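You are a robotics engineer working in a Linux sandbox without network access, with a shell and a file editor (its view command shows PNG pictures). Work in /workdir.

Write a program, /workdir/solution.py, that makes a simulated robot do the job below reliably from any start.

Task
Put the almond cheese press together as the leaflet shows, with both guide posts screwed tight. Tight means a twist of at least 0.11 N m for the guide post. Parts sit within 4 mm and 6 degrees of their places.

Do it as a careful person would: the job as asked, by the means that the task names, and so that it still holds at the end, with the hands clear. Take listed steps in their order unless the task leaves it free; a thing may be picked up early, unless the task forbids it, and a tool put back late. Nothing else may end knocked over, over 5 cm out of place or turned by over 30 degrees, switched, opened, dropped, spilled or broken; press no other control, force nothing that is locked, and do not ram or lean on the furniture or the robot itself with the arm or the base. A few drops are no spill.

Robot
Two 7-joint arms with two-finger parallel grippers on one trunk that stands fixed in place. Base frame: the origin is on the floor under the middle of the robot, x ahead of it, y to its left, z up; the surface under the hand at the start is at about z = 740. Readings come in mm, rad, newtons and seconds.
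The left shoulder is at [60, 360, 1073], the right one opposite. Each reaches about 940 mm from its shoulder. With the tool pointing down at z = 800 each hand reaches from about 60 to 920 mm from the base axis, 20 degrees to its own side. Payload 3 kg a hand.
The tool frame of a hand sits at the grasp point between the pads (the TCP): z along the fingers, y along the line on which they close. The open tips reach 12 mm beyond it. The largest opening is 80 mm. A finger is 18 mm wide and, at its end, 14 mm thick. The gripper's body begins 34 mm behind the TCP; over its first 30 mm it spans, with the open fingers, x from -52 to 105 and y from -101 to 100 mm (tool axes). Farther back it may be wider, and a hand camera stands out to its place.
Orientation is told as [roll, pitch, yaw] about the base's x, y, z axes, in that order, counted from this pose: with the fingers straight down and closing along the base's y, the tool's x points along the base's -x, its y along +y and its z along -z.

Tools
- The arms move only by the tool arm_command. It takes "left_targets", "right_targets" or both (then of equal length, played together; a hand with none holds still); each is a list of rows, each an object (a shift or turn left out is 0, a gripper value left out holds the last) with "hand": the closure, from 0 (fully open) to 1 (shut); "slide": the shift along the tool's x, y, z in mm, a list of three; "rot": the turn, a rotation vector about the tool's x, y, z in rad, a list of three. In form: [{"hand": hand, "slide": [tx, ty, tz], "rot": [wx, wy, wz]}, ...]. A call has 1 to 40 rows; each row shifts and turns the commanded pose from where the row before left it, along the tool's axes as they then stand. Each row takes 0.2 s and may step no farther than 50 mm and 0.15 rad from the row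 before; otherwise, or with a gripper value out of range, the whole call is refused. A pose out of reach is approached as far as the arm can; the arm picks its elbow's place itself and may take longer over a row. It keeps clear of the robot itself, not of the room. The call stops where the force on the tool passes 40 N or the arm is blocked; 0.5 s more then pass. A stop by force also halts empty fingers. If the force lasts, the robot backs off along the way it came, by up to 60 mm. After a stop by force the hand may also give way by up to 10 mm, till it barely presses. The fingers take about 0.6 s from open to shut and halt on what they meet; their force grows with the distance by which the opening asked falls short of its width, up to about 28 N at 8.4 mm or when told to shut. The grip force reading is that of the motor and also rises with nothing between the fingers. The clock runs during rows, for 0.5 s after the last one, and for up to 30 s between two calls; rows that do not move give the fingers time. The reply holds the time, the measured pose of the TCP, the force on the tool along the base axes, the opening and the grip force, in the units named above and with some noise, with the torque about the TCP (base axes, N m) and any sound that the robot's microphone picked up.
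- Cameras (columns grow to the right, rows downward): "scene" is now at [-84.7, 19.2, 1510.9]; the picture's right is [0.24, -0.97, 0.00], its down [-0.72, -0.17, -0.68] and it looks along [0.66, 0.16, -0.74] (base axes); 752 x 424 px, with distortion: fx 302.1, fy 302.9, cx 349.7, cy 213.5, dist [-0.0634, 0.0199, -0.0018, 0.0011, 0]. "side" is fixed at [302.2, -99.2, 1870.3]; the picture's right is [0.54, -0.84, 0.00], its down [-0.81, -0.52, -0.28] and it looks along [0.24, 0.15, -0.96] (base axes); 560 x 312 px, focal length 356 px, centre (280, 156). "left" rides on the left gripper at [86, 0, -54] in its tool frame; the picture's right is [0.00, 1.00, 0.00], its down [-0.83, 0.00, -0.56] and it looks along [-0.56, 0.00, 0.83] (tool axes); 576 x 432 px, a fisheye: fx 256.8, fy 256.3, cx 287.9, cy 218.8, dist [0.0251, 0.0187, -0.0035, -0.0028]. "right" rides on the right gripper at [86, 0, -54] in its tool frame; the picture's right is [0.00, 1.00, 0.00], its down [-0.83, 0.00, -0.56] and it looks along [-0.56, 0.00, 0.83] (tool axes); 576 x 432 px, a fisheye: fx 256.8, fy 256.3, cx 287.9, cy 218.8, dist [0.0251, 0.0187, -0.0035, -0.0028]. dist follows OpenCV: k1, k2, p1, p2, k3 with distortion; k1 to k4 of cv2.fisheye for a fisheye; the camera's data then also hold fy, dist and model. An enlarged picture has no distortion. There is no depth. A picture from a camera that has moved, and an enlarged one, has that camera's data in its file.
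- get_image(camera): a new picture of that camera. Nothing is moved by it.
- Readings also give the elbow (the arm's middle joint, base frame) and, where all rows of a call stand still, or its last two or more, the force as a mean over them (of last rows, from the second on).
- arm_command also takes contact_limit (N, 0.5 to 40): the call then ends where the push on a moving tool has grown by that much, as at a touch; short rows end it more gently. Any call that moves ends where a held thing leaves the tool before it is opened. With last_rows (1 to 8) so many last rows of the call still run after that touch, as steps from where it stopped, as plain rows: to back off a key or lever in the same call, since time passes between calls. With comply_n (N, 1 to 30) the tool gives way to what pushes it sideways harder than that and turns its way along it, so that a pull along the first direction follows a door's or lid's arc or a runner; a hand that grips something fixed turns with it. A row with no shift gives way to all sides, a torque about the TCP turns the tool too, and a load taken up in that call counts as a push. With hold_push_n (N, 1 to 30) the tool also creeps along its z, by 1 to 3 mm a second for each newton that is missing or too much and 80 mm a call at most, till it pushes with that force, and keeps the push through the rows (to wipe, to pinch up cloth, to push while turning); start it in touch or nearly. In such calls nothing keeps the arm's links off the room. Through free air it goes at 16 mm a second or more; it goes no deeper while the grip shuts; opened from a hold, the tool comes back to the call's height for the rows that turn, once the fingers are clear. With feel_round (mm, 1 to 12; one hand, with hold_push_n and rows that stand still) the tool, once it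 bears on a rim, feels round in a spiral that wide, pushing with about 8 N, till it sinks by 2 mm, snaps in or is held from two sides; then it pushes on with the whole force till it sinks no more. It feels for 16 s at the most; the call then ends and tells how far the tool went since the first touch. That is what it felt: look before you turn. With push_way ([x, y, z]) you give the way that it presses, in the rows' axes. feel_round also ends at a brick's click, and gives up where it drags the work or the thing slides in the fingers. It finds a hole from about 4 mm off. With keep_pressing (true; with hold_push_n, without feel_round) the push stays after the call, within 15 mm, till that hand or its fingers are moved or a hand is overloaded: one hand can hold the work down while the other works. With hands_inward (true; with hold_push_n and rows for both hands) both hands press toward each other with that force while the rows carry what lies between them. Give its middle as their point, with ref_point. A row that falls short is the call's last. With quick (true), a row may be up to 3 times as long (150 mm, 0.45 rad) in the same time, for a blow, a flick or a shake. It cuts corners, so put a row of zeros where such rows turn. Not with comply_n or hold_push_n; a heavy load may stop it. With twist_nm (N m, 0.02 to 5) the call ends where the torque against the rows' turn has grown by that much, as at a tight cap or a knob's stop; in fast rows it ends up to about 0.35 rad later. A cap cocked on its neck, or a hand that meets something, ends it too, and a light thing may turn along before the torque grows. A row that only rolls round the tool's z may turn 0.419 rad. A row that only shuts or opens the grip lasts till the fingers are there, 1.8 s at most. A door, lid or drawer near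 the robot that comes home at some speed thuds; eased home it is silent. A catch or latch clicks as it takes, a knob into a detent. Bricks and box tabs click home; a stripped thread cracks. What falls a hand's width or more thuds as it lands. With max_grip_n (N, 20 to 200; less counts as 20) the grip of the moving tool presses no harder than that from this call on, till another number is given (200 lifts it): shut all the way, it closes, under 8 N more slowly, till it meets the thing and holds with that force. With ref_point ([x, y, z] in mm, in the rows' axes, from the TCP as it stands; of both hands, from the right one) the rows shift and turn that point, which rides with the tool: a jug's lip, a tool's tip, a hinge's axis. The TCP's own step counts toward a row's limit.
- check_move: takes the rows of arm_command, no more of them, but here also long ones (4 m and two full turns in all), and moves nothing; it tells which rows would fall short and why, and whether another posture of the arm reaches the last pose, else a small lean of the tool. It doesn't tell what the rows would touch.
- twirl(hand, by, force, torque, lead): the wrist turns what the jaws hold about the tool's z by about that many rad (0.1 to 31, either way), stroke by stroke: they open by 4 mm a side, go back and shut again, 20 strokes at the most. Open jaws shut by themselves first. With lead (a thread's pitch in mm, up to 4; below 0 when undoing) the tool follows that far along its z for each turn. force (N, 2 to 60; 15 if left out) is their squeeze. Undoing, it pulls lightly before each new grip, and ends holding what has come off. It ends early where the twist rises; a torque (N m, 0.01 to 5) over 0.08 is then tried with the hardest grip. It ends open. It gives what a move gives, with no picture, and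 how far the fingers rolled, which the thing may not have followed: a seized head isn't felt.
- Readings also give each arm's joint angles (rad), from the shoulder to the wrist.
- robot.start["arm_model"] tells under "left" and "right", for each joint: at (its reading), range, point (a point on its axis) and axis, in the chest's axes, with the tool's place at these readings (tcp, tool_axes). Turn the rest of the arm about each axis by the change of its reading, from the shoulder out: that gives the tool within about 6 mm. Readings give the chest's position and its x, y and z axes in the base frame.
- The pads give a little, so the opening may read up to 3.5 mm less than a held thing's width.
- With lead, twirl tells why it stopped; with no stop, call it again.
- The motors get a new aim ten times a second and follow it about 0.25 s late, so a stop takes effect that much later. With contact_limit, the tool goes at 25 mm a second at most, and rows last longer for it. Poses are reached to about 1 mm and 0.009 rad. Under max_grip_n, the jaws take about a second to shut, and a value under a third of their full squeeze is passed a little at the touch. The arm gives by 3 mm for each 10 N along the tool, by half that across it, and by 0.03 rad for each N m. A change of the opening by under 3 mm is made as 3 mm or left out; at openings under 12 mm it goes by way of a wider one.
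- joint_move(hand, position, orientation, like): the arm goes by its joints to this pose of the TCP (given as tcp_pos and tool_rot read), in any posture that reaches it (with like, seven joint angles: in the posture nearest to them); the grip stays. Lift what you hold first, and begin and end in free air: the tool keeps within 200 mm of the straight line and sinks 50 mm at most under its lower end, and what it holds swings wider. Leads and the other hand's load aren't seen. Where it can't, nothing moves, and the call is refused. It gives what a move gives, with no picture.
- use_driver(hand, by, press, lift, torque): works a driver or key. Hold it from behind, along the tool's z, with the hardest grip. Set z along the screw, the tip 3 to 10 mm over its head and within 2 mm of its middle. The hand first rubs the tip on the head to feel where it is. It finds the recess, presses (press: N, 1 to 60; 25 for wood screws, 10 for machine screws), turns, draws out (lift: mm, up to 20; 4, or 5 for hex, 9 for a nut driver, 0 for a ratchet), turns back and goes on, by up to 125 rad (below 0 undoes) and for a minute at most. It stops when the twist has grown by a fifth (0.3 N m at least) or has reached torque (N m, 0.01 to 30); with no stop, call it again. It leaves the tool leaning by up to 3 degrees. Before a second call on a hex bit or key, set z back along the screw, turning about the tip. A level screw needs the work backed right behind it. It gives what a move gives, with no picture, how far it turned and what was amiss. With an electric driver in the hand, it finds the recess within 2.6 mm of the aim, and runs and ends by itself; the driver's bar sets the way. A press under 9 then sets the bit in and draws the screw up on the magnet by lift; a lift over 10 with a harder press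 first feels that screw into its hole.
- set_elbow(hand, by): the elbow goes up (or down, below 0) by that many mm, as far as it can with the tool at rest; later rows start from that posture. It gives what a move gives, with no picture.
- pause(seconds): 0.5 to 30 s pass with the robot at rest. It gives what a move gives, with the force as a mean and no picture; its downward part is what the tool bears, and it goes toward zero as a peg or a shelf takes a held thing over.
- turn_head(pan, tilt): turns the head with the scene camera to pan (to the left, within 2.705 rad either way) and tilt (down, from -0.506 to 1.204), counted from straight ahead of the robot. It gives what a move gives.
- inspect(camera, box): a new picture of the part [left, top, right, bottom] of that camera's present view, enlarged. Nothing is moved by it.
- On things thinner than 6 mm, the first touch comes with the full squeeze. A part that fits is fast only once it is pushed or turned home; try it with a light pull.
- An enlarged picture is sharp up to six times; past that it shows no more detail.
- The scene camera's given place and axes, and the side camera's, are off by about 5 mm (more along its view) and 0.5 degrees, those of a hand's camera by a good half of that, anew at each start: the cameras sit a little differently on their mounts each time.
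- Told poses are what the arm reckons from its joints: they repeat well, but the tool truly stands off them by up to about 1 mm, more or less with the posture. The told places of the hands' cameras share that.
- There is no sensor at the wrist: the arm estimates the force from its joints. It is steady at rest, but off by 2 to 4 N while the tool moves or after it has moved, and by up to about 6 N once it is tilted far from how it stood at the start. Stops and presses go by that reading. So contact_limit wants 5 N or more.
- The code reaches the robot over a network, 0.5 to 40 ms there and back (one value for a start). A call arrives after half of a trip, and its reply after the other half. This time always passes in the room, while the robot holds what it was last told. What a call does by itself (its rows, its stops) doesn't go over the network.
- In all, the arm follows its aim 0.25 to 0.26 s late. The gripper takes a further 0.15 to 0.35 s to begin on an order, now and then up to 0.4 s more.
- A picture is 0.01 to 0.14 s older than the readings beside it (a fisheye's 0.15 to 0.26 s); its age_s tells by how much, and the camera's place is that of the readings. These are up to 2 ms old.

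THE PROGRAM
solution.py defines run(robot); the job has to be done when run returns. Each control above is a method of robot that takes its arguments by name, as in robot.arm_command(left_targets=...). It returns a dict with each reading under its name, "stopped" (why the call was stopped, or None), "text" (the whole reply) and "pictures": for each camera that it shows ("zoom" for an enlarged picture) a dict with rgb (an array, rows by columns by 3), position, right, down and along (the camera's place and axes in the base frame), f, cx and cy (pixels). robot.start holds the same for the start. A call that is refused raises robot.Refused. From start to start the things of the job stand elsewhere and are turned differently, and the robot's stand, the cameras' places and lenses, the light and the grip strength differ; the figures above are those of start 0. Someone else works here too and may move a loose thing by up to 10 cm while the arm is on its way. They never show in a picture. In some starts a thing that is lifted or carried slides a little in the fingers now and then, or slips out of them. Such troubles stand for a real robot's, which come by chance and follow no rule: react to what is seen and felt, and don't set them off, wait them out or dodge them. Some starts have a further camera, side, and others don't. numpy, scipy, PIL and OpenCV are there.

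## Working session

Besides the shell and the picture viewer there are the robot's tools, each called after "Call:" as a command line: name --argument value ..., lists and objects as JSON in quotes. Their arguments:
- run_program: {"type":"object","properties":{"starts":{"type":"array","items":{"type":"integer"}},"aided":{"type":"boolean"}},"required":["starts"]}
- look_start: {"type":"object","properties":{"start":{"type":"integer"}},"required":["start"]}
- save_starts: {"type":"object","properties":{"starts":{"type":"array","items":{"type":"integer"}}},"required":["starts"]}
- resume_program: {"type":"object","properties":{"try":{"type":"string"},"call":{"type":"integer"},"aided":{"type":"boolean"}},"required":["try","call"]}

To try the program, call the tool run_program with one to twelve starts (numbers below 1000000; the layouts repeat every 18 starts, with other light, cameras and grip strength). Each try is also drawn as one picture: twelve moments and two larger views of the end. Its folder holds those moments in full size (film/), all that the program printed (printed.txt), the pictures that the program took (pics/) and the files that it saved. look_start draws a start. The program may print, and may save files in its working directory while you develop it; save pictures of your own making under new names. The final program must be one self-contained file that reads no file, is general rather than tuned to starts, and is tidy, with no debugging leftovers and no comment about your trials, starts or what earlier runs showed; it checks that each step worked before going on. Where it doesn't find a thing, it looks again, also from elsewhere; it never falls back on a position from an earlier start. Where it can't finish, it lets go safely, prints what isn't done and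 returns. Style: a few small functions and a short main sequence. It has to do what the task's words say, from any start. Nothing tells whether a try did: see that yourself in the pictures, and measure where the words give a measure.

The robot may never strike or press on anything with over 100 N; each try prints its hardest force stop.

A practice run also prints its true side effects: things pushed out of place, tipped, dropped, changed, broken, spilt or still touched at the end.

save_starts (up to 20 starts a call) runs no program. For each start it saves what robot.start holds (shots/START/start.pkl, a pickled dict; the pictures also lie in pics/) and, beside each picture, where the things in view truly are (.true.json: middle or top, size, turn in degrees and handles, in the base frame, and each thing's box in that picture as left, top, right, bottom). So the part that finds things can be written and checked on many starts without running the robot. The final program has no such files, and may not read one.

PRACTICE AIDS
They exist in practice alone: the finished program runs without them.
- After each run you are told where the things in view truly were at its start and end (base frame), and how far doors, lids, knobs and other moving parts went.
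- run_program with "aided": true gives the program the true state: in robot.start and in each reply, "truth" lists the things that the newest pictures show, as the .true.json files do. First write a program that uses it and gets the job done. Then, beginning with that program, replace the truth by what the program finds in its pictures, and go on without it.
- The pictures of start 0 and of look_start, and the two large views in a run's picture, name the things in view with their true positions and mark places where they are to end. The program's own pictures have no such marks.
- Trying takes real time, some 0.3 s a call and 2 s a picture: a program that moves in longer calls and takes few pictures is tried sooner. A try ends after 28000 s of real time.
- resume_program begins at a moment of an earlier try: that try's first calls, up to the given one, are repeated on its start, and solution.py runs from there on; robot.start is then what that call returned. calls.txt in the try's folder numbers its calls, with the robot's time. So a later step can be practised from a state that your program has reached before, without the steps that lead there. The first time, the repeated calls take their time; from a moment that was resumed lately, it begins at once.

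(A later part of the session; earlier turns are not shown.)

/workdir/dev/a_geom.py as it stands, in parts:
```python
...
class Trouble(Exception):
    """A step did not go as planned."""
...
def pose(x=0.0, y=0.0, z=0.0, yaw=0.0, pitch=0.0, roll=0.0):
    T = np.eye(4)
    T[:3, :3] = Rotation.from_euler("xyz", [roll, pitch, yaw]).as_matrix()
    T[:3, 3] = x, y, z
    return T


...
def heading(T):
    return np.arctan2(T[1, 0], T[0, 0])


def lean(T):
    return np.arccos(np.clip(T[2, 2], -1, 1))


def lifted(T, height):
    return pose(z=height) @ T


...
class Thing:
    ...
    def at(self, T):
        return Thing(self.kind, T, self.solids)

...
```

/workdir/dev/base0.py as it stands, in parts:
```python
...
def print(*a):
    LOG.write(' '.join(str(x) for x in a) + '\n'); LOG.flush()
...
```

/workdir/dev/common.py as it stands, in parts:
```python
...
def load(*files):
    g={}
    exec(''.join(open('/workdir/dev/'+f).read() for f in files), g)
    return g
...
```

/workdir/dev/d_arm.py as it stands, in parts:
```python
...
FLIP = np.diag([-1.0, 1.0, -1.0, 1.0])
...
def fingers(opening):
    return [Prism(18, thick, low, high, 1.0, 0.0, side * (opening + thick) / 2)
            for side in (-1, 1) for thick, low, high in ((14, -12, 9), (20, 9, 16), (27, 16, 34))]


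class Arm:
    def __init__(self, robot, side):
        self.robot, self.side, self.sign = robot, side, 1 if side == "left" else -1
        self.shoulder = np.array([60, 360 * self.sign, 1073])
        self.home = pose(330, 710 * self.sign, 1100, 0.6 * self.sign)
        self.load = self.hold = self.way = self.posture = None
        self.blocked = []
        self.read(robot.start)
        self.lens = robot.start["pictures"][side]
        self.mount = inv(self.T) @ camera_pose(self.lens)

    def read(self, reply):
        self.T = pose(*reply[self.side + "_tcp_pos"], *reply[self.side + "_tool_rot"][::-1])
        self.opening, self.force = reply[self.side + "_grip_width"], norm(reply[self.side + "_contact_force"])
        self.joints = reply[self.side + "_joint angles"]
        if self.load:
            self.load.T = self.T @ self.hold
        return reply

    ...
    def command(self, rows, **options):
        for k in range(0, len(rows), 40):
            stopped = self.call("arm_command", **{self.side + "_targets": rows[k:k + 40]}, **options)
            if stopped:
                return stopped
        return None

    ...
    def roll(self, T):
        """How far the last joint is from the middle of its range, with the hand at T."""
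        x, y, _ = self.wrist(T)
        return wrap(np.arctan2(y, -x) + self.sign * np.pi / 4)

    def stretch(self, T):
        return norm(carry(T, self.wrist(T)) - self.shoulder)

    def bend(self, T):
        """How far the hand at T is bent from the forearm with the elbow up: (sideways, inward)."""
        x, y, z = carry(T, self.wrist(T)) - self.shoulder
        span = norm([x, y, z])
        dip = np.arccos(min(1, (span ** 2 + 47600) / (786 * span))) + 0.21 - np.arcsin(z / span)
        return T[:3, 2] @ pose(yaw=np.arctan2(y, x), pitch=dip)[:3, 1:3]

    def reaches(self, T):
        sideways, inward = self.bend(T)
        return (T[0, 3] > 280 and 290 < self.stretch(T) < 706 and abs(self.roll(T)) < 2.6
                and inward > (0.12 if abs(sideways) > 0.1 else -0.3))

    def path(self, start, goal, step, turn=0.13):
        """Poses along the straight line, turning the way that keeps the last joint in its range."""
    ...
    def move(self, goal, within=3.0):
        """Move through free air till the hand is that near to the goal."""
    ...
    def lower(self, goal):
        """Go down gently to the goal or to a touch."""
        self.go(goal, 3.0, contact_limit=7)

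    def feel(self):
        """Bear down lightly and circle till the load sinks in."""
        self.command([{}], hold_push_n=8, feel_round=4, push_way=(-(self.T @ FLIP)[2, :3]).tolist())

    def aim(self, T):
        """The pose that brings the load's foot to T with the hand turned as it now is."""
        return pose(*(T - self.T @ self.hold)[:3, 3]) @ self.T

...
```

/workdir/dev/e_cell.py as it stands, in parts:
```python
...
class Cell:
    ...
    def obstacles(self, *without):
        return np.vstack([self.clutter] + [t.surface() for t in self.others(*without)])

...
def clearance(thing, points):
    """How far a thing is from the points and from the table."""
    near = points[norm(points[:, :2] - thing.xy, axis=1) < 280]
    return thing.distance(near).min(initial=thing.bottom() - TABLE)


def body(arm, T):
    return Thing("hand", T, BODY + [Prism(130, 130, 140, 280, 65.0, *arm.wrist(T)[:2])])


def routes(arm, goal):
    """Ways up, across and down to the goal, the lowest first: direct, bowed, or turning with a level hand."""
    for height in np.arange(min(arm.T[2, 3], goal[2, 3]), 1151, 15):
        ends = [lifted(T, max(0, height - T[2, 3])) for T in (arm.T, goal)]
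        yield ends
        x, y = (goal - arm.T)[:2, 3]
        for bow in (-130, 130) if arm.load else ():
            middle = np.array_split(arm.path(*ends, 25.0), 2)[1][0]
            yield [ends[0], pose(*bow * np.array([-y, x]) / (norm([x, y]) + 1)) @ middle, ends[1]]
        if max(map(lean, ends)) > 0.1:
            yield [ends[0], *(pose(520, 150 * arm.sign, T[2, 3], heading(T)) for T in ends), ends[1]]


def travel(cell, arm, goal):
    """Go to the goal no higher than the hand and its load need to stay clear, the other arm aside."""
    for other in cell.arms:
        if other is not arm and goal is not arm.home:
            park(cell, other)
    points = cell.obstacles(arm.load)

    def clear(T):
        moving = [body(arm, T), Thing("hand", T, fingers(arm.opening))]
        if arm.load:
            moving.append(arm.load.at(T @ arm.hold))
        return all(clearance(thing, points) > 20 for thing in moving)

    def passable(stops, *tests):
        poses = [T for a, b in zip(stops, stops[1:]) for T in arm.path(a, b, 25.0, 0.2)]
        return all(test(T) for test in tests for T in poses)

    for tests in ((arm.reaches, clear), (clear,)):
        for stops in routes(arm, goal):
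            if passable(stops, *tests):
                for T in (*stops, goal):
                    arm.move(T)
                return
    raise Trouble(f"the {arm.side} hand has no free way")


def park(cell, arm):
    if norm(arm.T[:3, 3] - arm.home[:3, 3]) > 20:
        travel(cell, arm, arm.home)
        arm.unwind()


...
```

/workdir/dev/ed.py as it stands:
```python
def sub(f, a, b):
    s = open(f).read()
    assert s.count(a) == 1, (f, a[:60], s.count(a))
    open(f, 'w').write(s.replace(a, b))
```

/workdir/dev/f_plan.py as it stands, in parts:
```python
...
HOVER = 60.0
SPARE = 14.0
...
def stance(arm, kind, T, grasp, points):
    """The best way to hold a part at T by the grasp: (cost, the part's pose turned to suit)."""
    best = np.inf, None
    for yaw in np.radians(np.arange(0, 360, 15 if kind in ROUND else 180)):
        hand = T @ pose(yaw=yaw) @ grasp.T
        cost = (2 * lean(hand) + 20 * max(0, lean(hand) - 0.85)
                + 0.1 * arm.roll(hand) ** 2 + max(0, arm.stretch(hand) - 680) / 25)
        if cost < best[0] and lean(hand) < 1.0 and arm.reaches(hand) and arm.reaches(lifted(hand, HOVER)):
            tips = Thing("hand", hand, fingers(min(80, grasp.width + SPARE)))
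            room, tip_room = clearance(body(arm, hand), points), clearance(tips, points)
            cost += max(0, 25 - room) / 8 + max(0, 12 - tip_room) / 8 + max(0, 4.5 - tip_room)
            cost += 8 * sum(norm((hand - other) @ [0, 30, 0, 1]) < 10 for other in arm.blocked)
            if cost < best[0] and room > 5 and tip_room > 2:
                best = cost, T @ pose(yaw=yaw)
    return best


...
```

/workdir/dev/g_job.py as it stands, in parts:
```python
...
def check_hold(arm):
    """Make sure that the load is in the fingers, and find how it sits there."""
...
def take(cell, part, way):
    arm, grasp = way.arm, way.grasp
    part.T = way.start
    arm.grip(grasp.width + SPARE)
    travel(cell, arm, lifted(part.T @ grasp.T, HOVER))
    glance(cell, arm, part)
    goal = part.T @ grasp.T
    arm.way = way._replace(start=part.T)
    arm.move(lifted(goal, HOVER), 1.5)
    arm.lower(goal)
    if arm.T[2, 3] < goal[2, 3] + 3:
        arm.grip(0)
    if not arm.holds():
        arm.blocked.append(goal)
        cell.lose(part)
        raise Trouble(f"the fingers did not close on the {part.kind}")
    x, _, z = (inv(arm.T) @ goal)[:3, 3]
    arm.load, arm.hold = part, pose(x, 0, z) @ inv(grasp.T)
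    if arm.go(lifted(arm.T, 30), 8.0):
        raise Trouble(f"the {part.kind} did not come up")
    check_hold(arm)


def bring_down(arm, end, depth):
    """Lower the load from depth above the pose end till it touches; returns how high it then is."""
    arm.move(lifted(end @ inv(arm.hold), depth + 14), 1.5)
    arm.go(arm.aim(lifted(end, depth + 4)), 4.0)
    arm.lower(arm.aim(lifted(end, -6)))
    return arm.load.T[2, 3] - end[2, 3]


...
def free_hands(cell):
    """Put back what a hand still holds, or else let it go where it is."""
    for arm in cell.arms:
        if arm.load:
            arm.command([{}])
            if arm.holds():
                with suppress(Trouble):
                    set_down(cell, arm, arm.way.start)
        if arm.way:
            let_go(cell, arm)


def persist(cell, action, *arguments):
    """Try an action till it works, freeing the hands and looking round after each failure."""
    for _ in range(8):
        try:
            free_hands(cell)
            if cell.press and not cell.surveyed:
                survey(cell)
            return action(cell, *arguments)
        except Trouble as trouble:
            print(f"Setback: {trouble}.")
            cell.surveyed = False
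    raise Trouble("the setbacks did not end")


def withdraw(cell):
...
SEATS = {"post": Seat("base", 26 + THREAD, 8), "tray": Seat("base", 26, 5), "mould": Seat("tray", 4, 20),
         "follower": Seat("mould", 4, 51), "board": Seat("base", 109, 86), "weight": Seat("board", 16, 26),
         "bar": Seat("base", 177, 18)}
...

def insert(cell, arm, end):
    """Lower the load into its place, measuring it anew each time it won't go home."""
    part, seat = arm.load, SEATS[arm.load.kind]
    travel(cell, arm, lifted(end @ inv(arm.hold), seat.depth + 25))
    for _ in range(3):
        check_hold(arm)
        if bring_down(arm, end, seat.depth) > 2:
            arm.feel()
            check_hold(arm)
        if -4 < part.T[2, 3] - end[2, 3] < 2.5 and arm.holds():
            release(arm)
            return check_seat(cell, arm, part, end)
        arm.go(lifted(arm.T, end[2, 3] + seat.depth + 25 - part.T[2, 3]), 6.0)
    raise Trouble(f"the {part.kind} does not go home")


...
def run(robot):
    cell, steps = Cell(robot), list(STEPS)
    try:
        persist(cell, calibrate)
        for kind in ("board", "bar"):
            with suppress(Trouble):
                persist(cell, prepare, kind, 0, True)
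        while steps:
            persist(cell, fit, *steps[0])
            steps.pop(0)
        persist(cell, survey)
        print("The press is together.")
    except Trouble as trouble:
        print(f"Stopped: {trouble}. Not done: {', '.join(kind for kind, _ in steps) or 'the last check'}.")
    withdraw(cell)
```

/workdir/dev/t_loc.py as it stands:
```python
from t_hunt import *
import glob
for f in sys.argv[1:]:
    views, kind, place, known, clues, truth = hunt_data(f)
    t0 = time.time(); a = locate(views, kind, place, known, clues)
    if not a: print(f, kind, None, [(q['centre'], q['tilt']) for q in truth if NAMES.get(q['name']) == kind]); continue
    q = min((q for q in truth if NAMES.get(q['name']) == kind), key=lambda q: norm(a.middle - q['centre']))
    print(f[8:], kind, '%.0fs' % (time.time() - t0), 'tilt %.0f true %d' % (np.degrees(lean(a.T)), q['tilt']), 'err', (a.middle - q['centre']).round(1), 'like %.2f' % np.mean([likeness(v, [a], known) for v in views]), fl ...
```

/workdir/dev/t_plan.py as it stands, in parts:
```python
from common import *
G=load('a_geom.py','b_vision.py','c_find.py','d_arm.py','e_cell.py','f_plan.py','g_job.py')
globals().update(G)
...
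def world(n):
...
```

```bash
cd /workdir/dev; python3 - <<'E'
from ed import sub
sub('d_arm.py', """    def reaches(self, T):
        sideways, inward = self.bend(T)
        return (T[0, 3] > 280 and 290 < self.stretch(T) < 706 and abs(self.roll(T)) < 2.6
                and inward > (0.12 if abs(sideways) > 0.1 else -0.3))
""", """    def strain(self, T):
        \"\"\"About how many mm the pose T lies outside the arm's easy reach.\"\"\"
        stretch, (sideways, inward) = self.stretch(T), self.bend(T)
        return max(0, 280 - T[0, 3], 290 - stretch, stretch - 706, 100 * (abs(self.roll(T)) - 2.6),
                   100 * ((0.12 if abs(sideways) > 0.1 else -0.3) - inward))

    def reaches(self, T):
        return self.strain(T) == 0
""")
sub('d_arm.py', """        self.blocked = []
""", """        self.target, self.failures = self.home, []
""")
sub('d_arm.py', """        \"\"\"Bear down lightly and circle till the load sinks in.\"\"\"
        self.command([{}], hold_push_n=8, feel_round=4, push_way=(-(self.T @ FLIP)[2, :3]).tolist())
""", """        \"\"\"Bear straight down for a moment or, with feel_round, while circling till the load sinks in.\"\"\"
        self.command([{}] * 10, hold_push_n=11, push_way=(-(self.T @ FLIP)[2, :3]).tolist(), **options)
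""")
sub('d_arm.py', "def feel(self):", "def press(self, **options):")
sub('g_job.py', """        if bring_down(arm, end, seat.depth) > 2:
            arm.feel()
            check_hold(arm)
""", """        if bring_down(arm, end, seat.depth) > 2:
            coax(arm, end)
""")
sub('g_job.py', """def insert(cell, arm, end):
""", """def coax(arm, end):
    \"\"\"Help a load that has stopped short: press on it and, if it does not give, feel round for the way in.\"\"\"
    stuck = arm.T[2, 3]
    arm.press()
    check_hold(arm)
    if arm.T[2, 3] > stuck - 2 and arm.load.T[2, 3] > end[2, 3] + 2:
        arm.press(feel_round=3)
    arm.lower(arm.aim(lifted(end, -6)))
    check_hold(arm)


def insert(cell, arm, end):
""")
sub('g_job.py', """        arm.blocked.append(goal)
""", "")
sub('f_plan.py', """            cost += 8 * sum(norm((hand - other) @ [0, 30, 0, 1]) < 10 for other in arm.blocked)
""", """            cost += 3 * sum(norm((hand - failed)[:2] @ [0, 30, 0, 1]) < 10 for failed in arm.failures) ** 2
""")
sub('g_job.py', """    for _ in range(8):
        try:
            free_hands(cell)
""", """    for arm in cell.arms:
        arm.failures = []
    for _ in range(8):
        try:
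            free_hands(cell)
            for arm in cell.arms:
                if abs(arm.joints[2]) > 1.1:
                    park(cell, arm)
""")
sub('g_job.py', """            cell.surveyed = False
""", """            cell.surveyed = False
            for arm in cell.arms:
                arm.failures.append(arm.target)
""")
s=open('e_cell.py').read()
a=s.index('def routes'); b=s.index('def park')
s=s[:a]+'''def routes(arm, goal):
    """Ways up, across and down to the goal, the lowest first: direct, by a detour, or turning with a level hand."""
    for height in np.arange(min(arm.T[2, 3], goal[2, 3]), 1151, 15):
        first, last = (lifted(T, max(0, height - T[2, 3])) for T in (arm.T, goal))
        detours = [[]]
        if arm.load:
            x, y = (goal - arm.T)[:2, 3]
            middle = np.array_split(arm.path(first, last, 25.0), 2)[1][0]
            detours += [[pose(*bow * np.array([-y, x]) / (norm([x, y]) + 1)) @ middle] for bow in (-130, 130)]
            detours += [[pose(-170) @ last], [pose(-170) @ first]]
        if max(lean(first), lean(last)) > 0.1:
            detours.append([pose(520, 150 * arm.sign, T[2, 3], heading(T)) for T in (first, last)])
        for detour in detours:
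            yield [first, *detour, last]


def best_route(arm, goal, points):
    """The first clear route within easy reach, or else the clear one that strains the arm least."""
    def clear(T):
        moving = [body(arm, T), Thing("hand", T, fingers(arm.opening))]
        if arm.load:
            moving.append(arm.load.at(T @ arm.hold))
        return all(clearance(thing, points) > 20 for thing in moving)

    strained = []
    for stops in routes(arm, goal):
        poses = [T for a, b in zip(stops, stops[1:]) for T in arm.path(a, b, 25.0, 0.2)]
        strain = max(map(arm.strain, poses))
        if strain > 0:
            strained.append((strain, stops, poses))
        elif all(map(clear, poses)):
            return stops
    for _, stops, poses in sorted(strained, key=lambda route: route[0]):
        if all(map(clear, poses)):
            return stops
    raise Trouble(f"the {arm.side} hand has no free way")


def travel(cell, arm, goal):
    """Go to the goal no higher than the hand and its load need to stay clear, the other arm aside."""
    for other in cell.arms:
        if other is not arm and goal is not arm.home:
            park(cell, other)
    arm.target = goal
    for T in (*best_route(arm, goal, cell.obstacles(arm.load)), goal):
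        arm.move(T)


'''+s[b:]
open('e_cell.py','w').write(s)
E
cat > t_route.py <<'E'
import sys; 
from t_plan import *
# simulate the routes of all plans, with the things at their true places
def route(cell, arm, goal):
    stops = best_route(arm, goal, cell.obstacles(arm.load))
    poses = [T for a, b in zip(stops, stops[1:]) for T in arm.path(a, b, 25.0, 0.2)]
    s = max(map(arm.strain, poses))
    if s > 0 or len(stops) > 2: out.append('{%s %s n%d z%d s%.0f}' % (arm.side[0], arm.load.kind if arm.load else '-', len(stops), stops[0][2, 3], s))
    arm.T = goal
    if arm.load: arm.load.T = goal @ arm.hold
def take(cell, part, way):
    arm = way.arm; part.T = way.start; arm.opening = way.grasp.width + SPARE
    for o in cell.arms:
        if o is not arm and o.T is not o.home: route(cell, o, o.home)
    route(cell, arm, lifted(part.T @ way.grasp.T, HOVER))
    arm.T = lifted(part.T @ way.grasp.T, 30); arm.load, arm.hold, arm.opening = part, inv(way.grasp.T), way.grasp.width
def put(cell, arm, end, depth):
    route(cell, arm, lifted(end @ inv(arm.hold), depth + 25)); arm.load.T = end; arm.T = lifted(end @ inv(arm.hold), HOVER); arm.load = None
def sight(cell, way, guides, height):
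    for o in cell.arms:
        if o is not way.arm and o.T is not o.home: route(cell, o, o.home)
    way.arm.opening = way.grasp.width + SPARE
    route(cell, way.arm, lifted(way.end @ way.grasp.T, height)); return np.eye(4)
G.update(take=take, set_down=lambda c, a, e: put(c, a, e, 0), insert=lambda c, a, e: put(c, a, e, SEATS[a.load.kind].depth), sight=sight)
G['print'] = lambda *a: out.append(a[0]) if 'together' not in a[0] else 0
for n in range(int(sys.argv[1]), 18, 2):
    out = []; t0 = time.time(); c = world(n); G['Cell'] = lambda r: c
    for a in c.arms: a.T = a.home
    G['run'](None)
    print(n, '%.0fs' % (time.time() - t0), ' '.join(out), flush=True)
E
(python3 t_route.py 0 > /tmp/a.txt 2>&1 & python3 t_route.py 1 > /tmp/b.txt 2>&1; wait); cat /tmp/a.txt /tmp/b.txt; python3 t_loc.py ../runs/019_start113/hunt117.pkl
```

```text
0 11s {l post n3 z927 s0} {r mould n3 z932 s0} {r - n4 z942 s0} {r mould n3 z917 s0} {l follower n3 z885 s0}
2 11s {l - n4 z1100 s0} {l board n3 z858 s0} {l tray n3 z972 s0} {l - n4 z932 s0} {r - n4 z1100 s0} {r - n4 z942 s0} {r mould n3 z932 s0} {r follower n3 z930 s0} {r - n4 z944 s0} {r follower n3 z840 s0} {r - n4 z969 s0} {r - n4 z954 s0} {r weight n3 z969 s0}
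4 10s {l post n3 z927 s0} {l mould n3 z932 s0} {l mould n3 z917 s0} {l follower n3 z840 s0} {r follower n3 z840 s0} {r weight n3 z969 s0}
6 12s {l - n4 z1100 s0} {r tray n3 z972 s0} {r - n4 z942 s0} {r mould n3 z917 s0} {r - n4 z932 s0} {l - n4 z1100 s0} {l mould n3 z917 s0} {r follower n3 z930 s0} {r weight n3 z969 s0} {r - n4 z954 s0} {r weight n3 z969 s0}
8 13s {l board n3 z843 s0} {l tray n3 z972 s0} {l - n4 z942 s0} {l mould n3 z917 s0} {l - n4 z932 s0} {r - n4 z972 s0} {r mould n3 z917 s0} {r follower n3 z1005 s0} {r weight n3 z969 s0} {r weight n3 z969 s0}
10 13s {l board n3 z843 s0} {l tray n3 z972 s0} {l - n4 z912 s0} {l mould n3 z917 s0} {l - n4 z942 s0} {l mould n3 z917 s0} {l - n4 z932 s0} {r follower n3 z1020 s0} {r - n4 z974 s0} {r - n4 z974 s0} {r follower n3 z855 s0} {r weight n3 z969 s0} {l - n4 z1100 s0} {l weight n3 z969 s0}
12 12s {l bar n3 z814 s0} {l tray n3 z972 s0} {l - n4 z927 s0} {l mould n3 z917 s0} {l - n4 z927 s0} {l - n4 z912 s0} {l mould n3 z917 s0} {l follower n3 z840 s0} {r - n4 z944 s0} {r follower n3 z945 s0} {r weight n3 z969 s0} {r - n4 z954 s0} {r weight n3 z969 s0}
14 15s {l tray n3 z972 s0} {l - n4 z912 s0} {l mould n3 z917 s0} {l mould n3 z932 s0} {l follower n3 z840 s0} {l - n4 z929 s0} {l follower n4 z930 s0} {r weight n3 z969 s0} {r - n4 z986 s0} {r weight n3 z791 s0}
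16 17s {l board n3 z843 s0} {l post n3 z927 s0} {l mould n3 z962 s0} {r mould n3 z837 s0} {r - n4 z842 s0} {l - n4 z1100 s0} {l - n4 z927 s0} {l mould n3 z917 s0} {l follower n3 z840 s0} {r - n4 z868 s0} {r - n2 z1100 s2} {r - n2 z969 s2} {r weight n3 z969 s2} {r - n2 z974 s3} {l weight n3 z969 s0}
1 18s {l - n4 z942 s0} {l mould n3 z932 s0} {l - n4 z962 s0} {r follower n3 z930 s0} {r follower n4 z840 s0} {r - n4 z868 s0} {l follower n3 z883 s0} {r weight n3 z969 s0}
3 13s {r bar n3 z814 s0} {l tray n3 z972 s0} {r mould n3 z962 s0} {r weight n3 z969 s0} {r weight n3 z969 s0}
5 11s {l tray n3 z972 s0} {r mould n3 z932 s0} {l mould n3 z917 s0} {r follower n3 z870 s0} {r follower n3 z840 s0} {l weight n3 z969 s0} {r weight n3 z969 s0}
7 24s {l - n4 z1100 s0} {l post n3 z927 s0} {l tray n3 z972 s0} {l - n4 z942 s0} {l mould n4 z932 s0} {l - n4 z912 s0} {l - n4 z912 s0} {l mould n3 z917 s0} {r follower n4 z908 s0} {r - n4 z868 s0} {l follower n3 z838 s0} {l follower n3 z855 s0} {r weight n3 z789 s0}
9 12s {l board n3 z843 s0} {l tray n3 z972 s0} {r mould n3 z992 s0} {r follower n3 z870 s0} {l follower n3 z930 s0} {r weight n3 z969 s0}
11 11s {l - n4 z1100 s0} {l tray n3 z972 s0} {r - n4 z1100 s0} {r - n4 z912 s0} {r mould n3 z932 s0} {r - n4 z942 s0} {r mould n3 z917 s0} {r follower n3 z930 s0} {r weight n3 z969 s0} {r - n4 z954 s0} {r weight n4 z969 s0}
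13 15s {l board n3 z858 s0} {l tray n3 z972 s0} {l - n4 z942 s0} {l mould n3 z932 s0} {l - n4 z957 s0} {l mould n3 z917 s0} {l follower n3 z840 s0} {r - n4 z944 s0} {r follower n3 z945 s0} {r weight n3 z969 s0} {r - n4 z986 s0} {r weight n3 z801 s0}
15 18s {l board n3 z858 s0} {l - n4 z912 s0} {l mould n3 z917 s0} {l - n4 z942 s0} {l mould n3 z932 s0} {l follower n3 z840 s0} {l follower n3 z868 s0}
17 12s {l board n3 z858 s0} {l post n3 z927 s0} {l tray n3 z972 s0} {l - n4 z912 s0} {l mould n3 z917 s0} {l - n4 z912 s0} {l mould n3 z932 s0} {l - n4 z917 s0} {r follower n3 z930 s0} {l follower n3 z855 s0} {r weight n3 z969 s0}
../runs/019_start113/hunt117.pkl follower None [([643.0, 70.0, 811.0], 0), ([577.0, -381.0, 759.0], 101)]
```

```bash
cd /workdir/dev; ls; cat build.sh; wc -l a_geom.py b_vision.py c_find.py d_arm.py e_cell.py f_plan.py g_job.py; cat z_cfg.py; cat z_dev.py
```

```text
a_geom.py
b_vision.py
base0.py
build.sh
bundle.pkl
bundle.py
c_find.py
common.py
d_arm.py
e1.py
e2.py
e3.py
e4.py
e_cell.py
ed.py
ev.sh
f_plan.py
g_job.py
lg.sh
mont.py
old
old2
old3
old4
ortho.py
q.sh
show.py
t_cal.py
t_cal2.py
t_col.py
t_det.py
t_dims.py
t_fing.py
t_flip.py
t_hunt.py
t_lay.py
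t_lie.py
t_loc.py
t_model.py
t_pad.py
t_pad2.py
t_pad3.py
t_pad4.py
t_pad5.py
t_plan.py
t_route.py
t_stat.py
x1.py
x2.py
x3.py
x4.py
x5.py
z_cfg.py
z_dev.py
#!/bin/bash
# usage: build.sh [extra files]
cd /workdir/dev; cat a_geom.py b_vision.py c_find.py d_arm.py e_cell.py f_plan.py g_job.py "$@" > ../solution.py; python3 -m py_compile ../solution.py && wc -l ../solution.py
  234 a_geom.py
  153 b_vision.py
  210 c_find.py
  149 d_arm.py
  234 e_cell.py
  108 f_plan.py
  325 g_job.py
 1413 total


# ================================================================ development only
import functools, pickle, time, traceback, warnings
warnings.filterwarnings('ignore', message='Gimbal')
LOG = open('log.txt', 'w')
NAMES = {'press base': 'base', 'drip tray': 'tray', 'cheese mould': 'mould', 'follower': 'follower', 'iron weight': 'weight',
         'pressing board': 'board', 'tie bar': 'bar', 'guide post': 'post', 'peg block': 'stand', 'cheese press leaflet': 'leaflet'}
DEV = {'n': 0, 'depth': 0, 'truth': [], 'pic': 0, 'fit': 0}
DROPS, DROP_ROWS = [], (3, 26)
np.set_printoptions(precision=2, suppress=True, linewidth=200)


def log(*a):
    LOG.write('  ' * DEV['depth'] + ' '.join(str(x) for x in a) + '\n'); LOG.flush()


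def pv(T):
    r = Rotation.from_matrix(T[:3, :3]).as_euler('xyz')
    return '(%.1f %.1f %.1f | %.3f %.3f %.3f)' % (*T[:3, 3], *r[::-1])


def tv(T):
    return '[%.2f %.2f %.2f | %.4f %.4f %.4f]' % (*T[:3, 3], *Rotation.from_matrix(T[:3, :3]).as_rotvec())


def vs_truth(t):
    c = [q for q in DEV['truth'] if NAMES.get(q['name']) == t.kind]
    if not c or t.kind == 'leaflet':
        return ''
    q = min(c, key=lambda q: norm(np.array(q['centre'][:2]) - t.xy))
    return 'TRUE %s z%s yaw %s tilt %s err %s' % (q['centre'][:2], q['foot_top_z'], q['yaw'], q['tilt'], t.xy - q['centre'][:2])


def show(x):
    if isinstance(x, Thing): return x.kind + pv(x.T)
    if isinstance(x, Arm): return x.side
    if isinstance(x, Cell): return ''
    if type(x).__name__ == 'Plan': return 'Plan(%.2f %s g%s w%s from %s to %s)' % (x.cost, x.arm.side, pv(x.grasp.T), x.grasp.width, pv(x.start), pv(x.end))
    if isinstance(x, list): return ' '.join(show(y) for y in x)
    if isinstance(x, np.ndarray) and x.shape == (4, 4): return pv(x)
    return str(x)[:120]


class Spy:
    def __init__(s, robot):
        s._r, s.start, s.Refused = robot, robot.start, robot.Refused
        DEV['truth'] = robot.start.get('truth', [])

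    def __getattr__(s, name):
        def call(**kw):
            arm = next((a for a in DEV['cell'].arms if a.load and a.side + '_targets' in kw), None)
            rows = kw[arm.side + '_targets'] if arm else []
            if arm and DEV.get('drop') is not None and arm.load.kind in DROPS and 'slide' in rows[0] and DEV['drop'] < len(rows):
                k, DEV['drop'] = DEV['drop'], None
                DROPS.remove(arm.load.kind)
                rows = [dict(x) for x in rows[:k + 3]]
                rows[k]['hand'] = max(0, 1 - (arm.way.grasp.width + 10) / 80)
                s._r.arm_command(**{arm.side + '_targets': rows})
                r = s._r.arm_command(**{arm.side + '_targets': [{'hand': 1.0}]})
                r['stopped'] = 'DEV DROP: the held thing left the tool'
                DEV['n'] += 1
            else:
                if arm and DEV.get('drop') is not None and 'slide' in rows[0]: DEV['drop'] -= len(rows)
                r = getattr(s._r, name)(**kw)
            DEV['n'] += 1
            if r.get('truth'):
                DEV['truth'] = r['truth']
            side = kw.get('hand') or next((k[:-8] for k in kw if k.endswith('_targets')), None)
            opts = {k: v for k, v in kw.items() if not k.endswith('_targets')}
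            if name in ('get_image', 'inspect'):
                DEV['pic'] += 1
                log('#%d' % DEV['n'], name, opts, 'pic', DEV['pic'])
            elif side and side + '_tcp_pos' in r:
                rows = kw.get(side + '_targets', [])
                if rows != [{}] or r['stopped']:
                    log('#%d t%.0f' % (DEV['n'], r['t']), name[:5], side[0], len(rows), opts or '', r[side + '_tcp_pos'], r[side + '_tool_rot'], 'F', r[side + '_contact_force'],
                        'w', r[side + '_grip_width'], 'q', np.round(r[side + '_joint angles'], 1)[:3], (r['stopped'] or '')[:90])
                extra = [l for l in r['text'].splitlines() if not l.startswith(('left_', 'right_', 't:', 'chest', 'head pan')) and 'joints allow' not in l and 'force on the tool changed' not in l]
                if extra: log('   TEXT', ' / '.join(extra)[:700])
            else:
                log('#%d' % DEV['n'], name, opts, r.get('text', '')[:100].replace('\n', ' '))
            return r
        return call


def traced(name):
    f = globals()[name]
    @functools.wraps(f)
    def g(*a, **k):
        if name == 'glance': DEV['part'] = a[2]
        if name == 'calibrate': DEV['cell'] = a[0]
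        if False and [f.name for f in traceback.extract_stack()].count('insert'):
            c, v = DEV['cell'], a[0].look()
            m = settle(v, c.press, c.loose, 30, 0.15)
            log('LOADED', a[0].load.kind, 'shift', (m @ c.press[0].T - c.press[0].T)[:2, 3], 'like %.2f sight %.2f' % (likeness(v, shifted(c.press, m), c.loose), in_sight(v, c.press, c.loose)),
                'off-like', np.array([likeness(v, shifted(c.press, settle(v, shifted(c.press, pose(*d)), c.loose, 6, 0.05) @ pose(*d)), c.loose) for d in ((40, 0), (0, 40), (-40, 0), (0, -40))]))
        if name == 'take' and a[1].kind in DROPS:
            DEV['drop'] = int(DEV['rng'].integers(*((3, 8) if a[1].kind == 'post' else DROP_ROWS)))
        log('>', name, *[show(x) for x in a]); DEV['depth'] += 1
        try:
            r = f(*a, **k)
            if name in ('seated', 'bring_down'): log('=', name, r)
            return r
        except Trouble as e:
            log('!! TROUBLE', e); raise
        finally:
            DEV['depth'] -= 1
            if name == 'survey':
                for t in a[0].press + a[0].loose: log('   ', show(t), vs_truth(t))
            if name == 'calibrate':
                log('corr', [tv(x.mount) for x in a[0].arms], tv(a[0].correction))
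            if name == 'check_hold' and a[0].load:
                log('hold', a[0].load.kind, tv(a[0].hold @ a[0].way.grasp.T), vs_truth(a[0].load))
    globals()[name] = g


for _n in ('calibrate', 'survey', 'glance', 'check_hold', 'take', 'release', 'set_down', 'set_aside', 'sight', 'screw', 'insert', 'fit',
           'check_seat', 'bring_down', 'find_press', 'hunt', 'topple', 'withdraw', 'let_go'):
    if _n in globals(): traced(_n)

_refine = refine
def refine(views, things, frame, sigma, others=(), *a, **k):
    move, fix, q = _refine(views, things, frame, sigma, others, *a, **k)
    names = [f.name for f in traceback.extract_stack()]
    if 'confirm' not in names and 'locate' not in names and not ('glance' in names and views[0].pic.get('model') and things[0] is not DEV.get('part') and norm(things[0].xy - DEV['part'].xy) > 20):
        t = things[0].at(move @ things[0].T)
        v = corrected(views[0], fix)
        DEV['fit'] += 1
        log('fit%d' % DEV['fit'], show(t), 'd', tv(inv(things[0].T) @ t.T), 'q %.2f like %.2f' % (q, likeness(v, shifted(things, move), others)), vs_truth(t))
        im = cv2.resize(v.pic['rgb'], None, fx=1.5, fy=1.5)
        for u in v.edges(shifted(things, move), others)[1]:
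            cv2.circle(im, tuple(int(x) for x in ((u + 0.5) * 1.5 - 0.5) * 8), 8, (255, 0, 255), -1, cv2.LINE_AA, 3)
        cv2.putText(im, 'fit%d %s q%.2f' % (DEV['fit'], t.kind, q), (5, 22), 0, 0.8, (255, 255, 0), 2)
        cv2.imwrite('fit%03d.jpg' % DEV['fit'], im[..., ::-1], [cv2.IMWRITE_JPEG_QUALITY, 85])
    return move, fix, q


_locate = locate
def locate(views, kind, place, known, clues):
    t0 = time.process_time()
    part = _locate(views, kind, place, known, clues)
    DEV['fit'] += 1
    pack = lambda ts: [(t.kind, t.T, [tuple(s) for s in t.solids]) for t in ts]
    pickle.dump(dict(views=[(v.pic, v.T, pack(v.blockers)) for v in views], kind=kind, place=place, known=pack(known), clues=pack(clues), truth=DEV['truth']),
                open('hunt%03d.pkl' % DEV['fit'], 'wb'))
    log('LOCATE hunt%03d' % DEV['fit'], kind, place, '%.0fs' % (time.process_time() - t0), part and (show(part), 'mid', part.middle, 'tilt %.0f' % np.degrees(lean(part.T)),
        np.array([likeness(v, [part], known) for v in views])), [(q['centre'], q['tilt'], q['foot_top_z']) for q in DEV['truth'] if NAMES.get(q['name']) == kind])
    return part


_run = run
def run(robot):
    t0 = time.time()
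    DEV['rng'] = np.random.default_rng(int(robot.start['pictures']['scene']['rgb'].sum()))
    try:
        _run(Spy(robot))
    except Exception:
        log(traceback.format_exc()); print(traceback.format_exc()[-600:])
    print('real %.0f s cpu %.0f s' % (time.time() - t0, time.process_time()))
```

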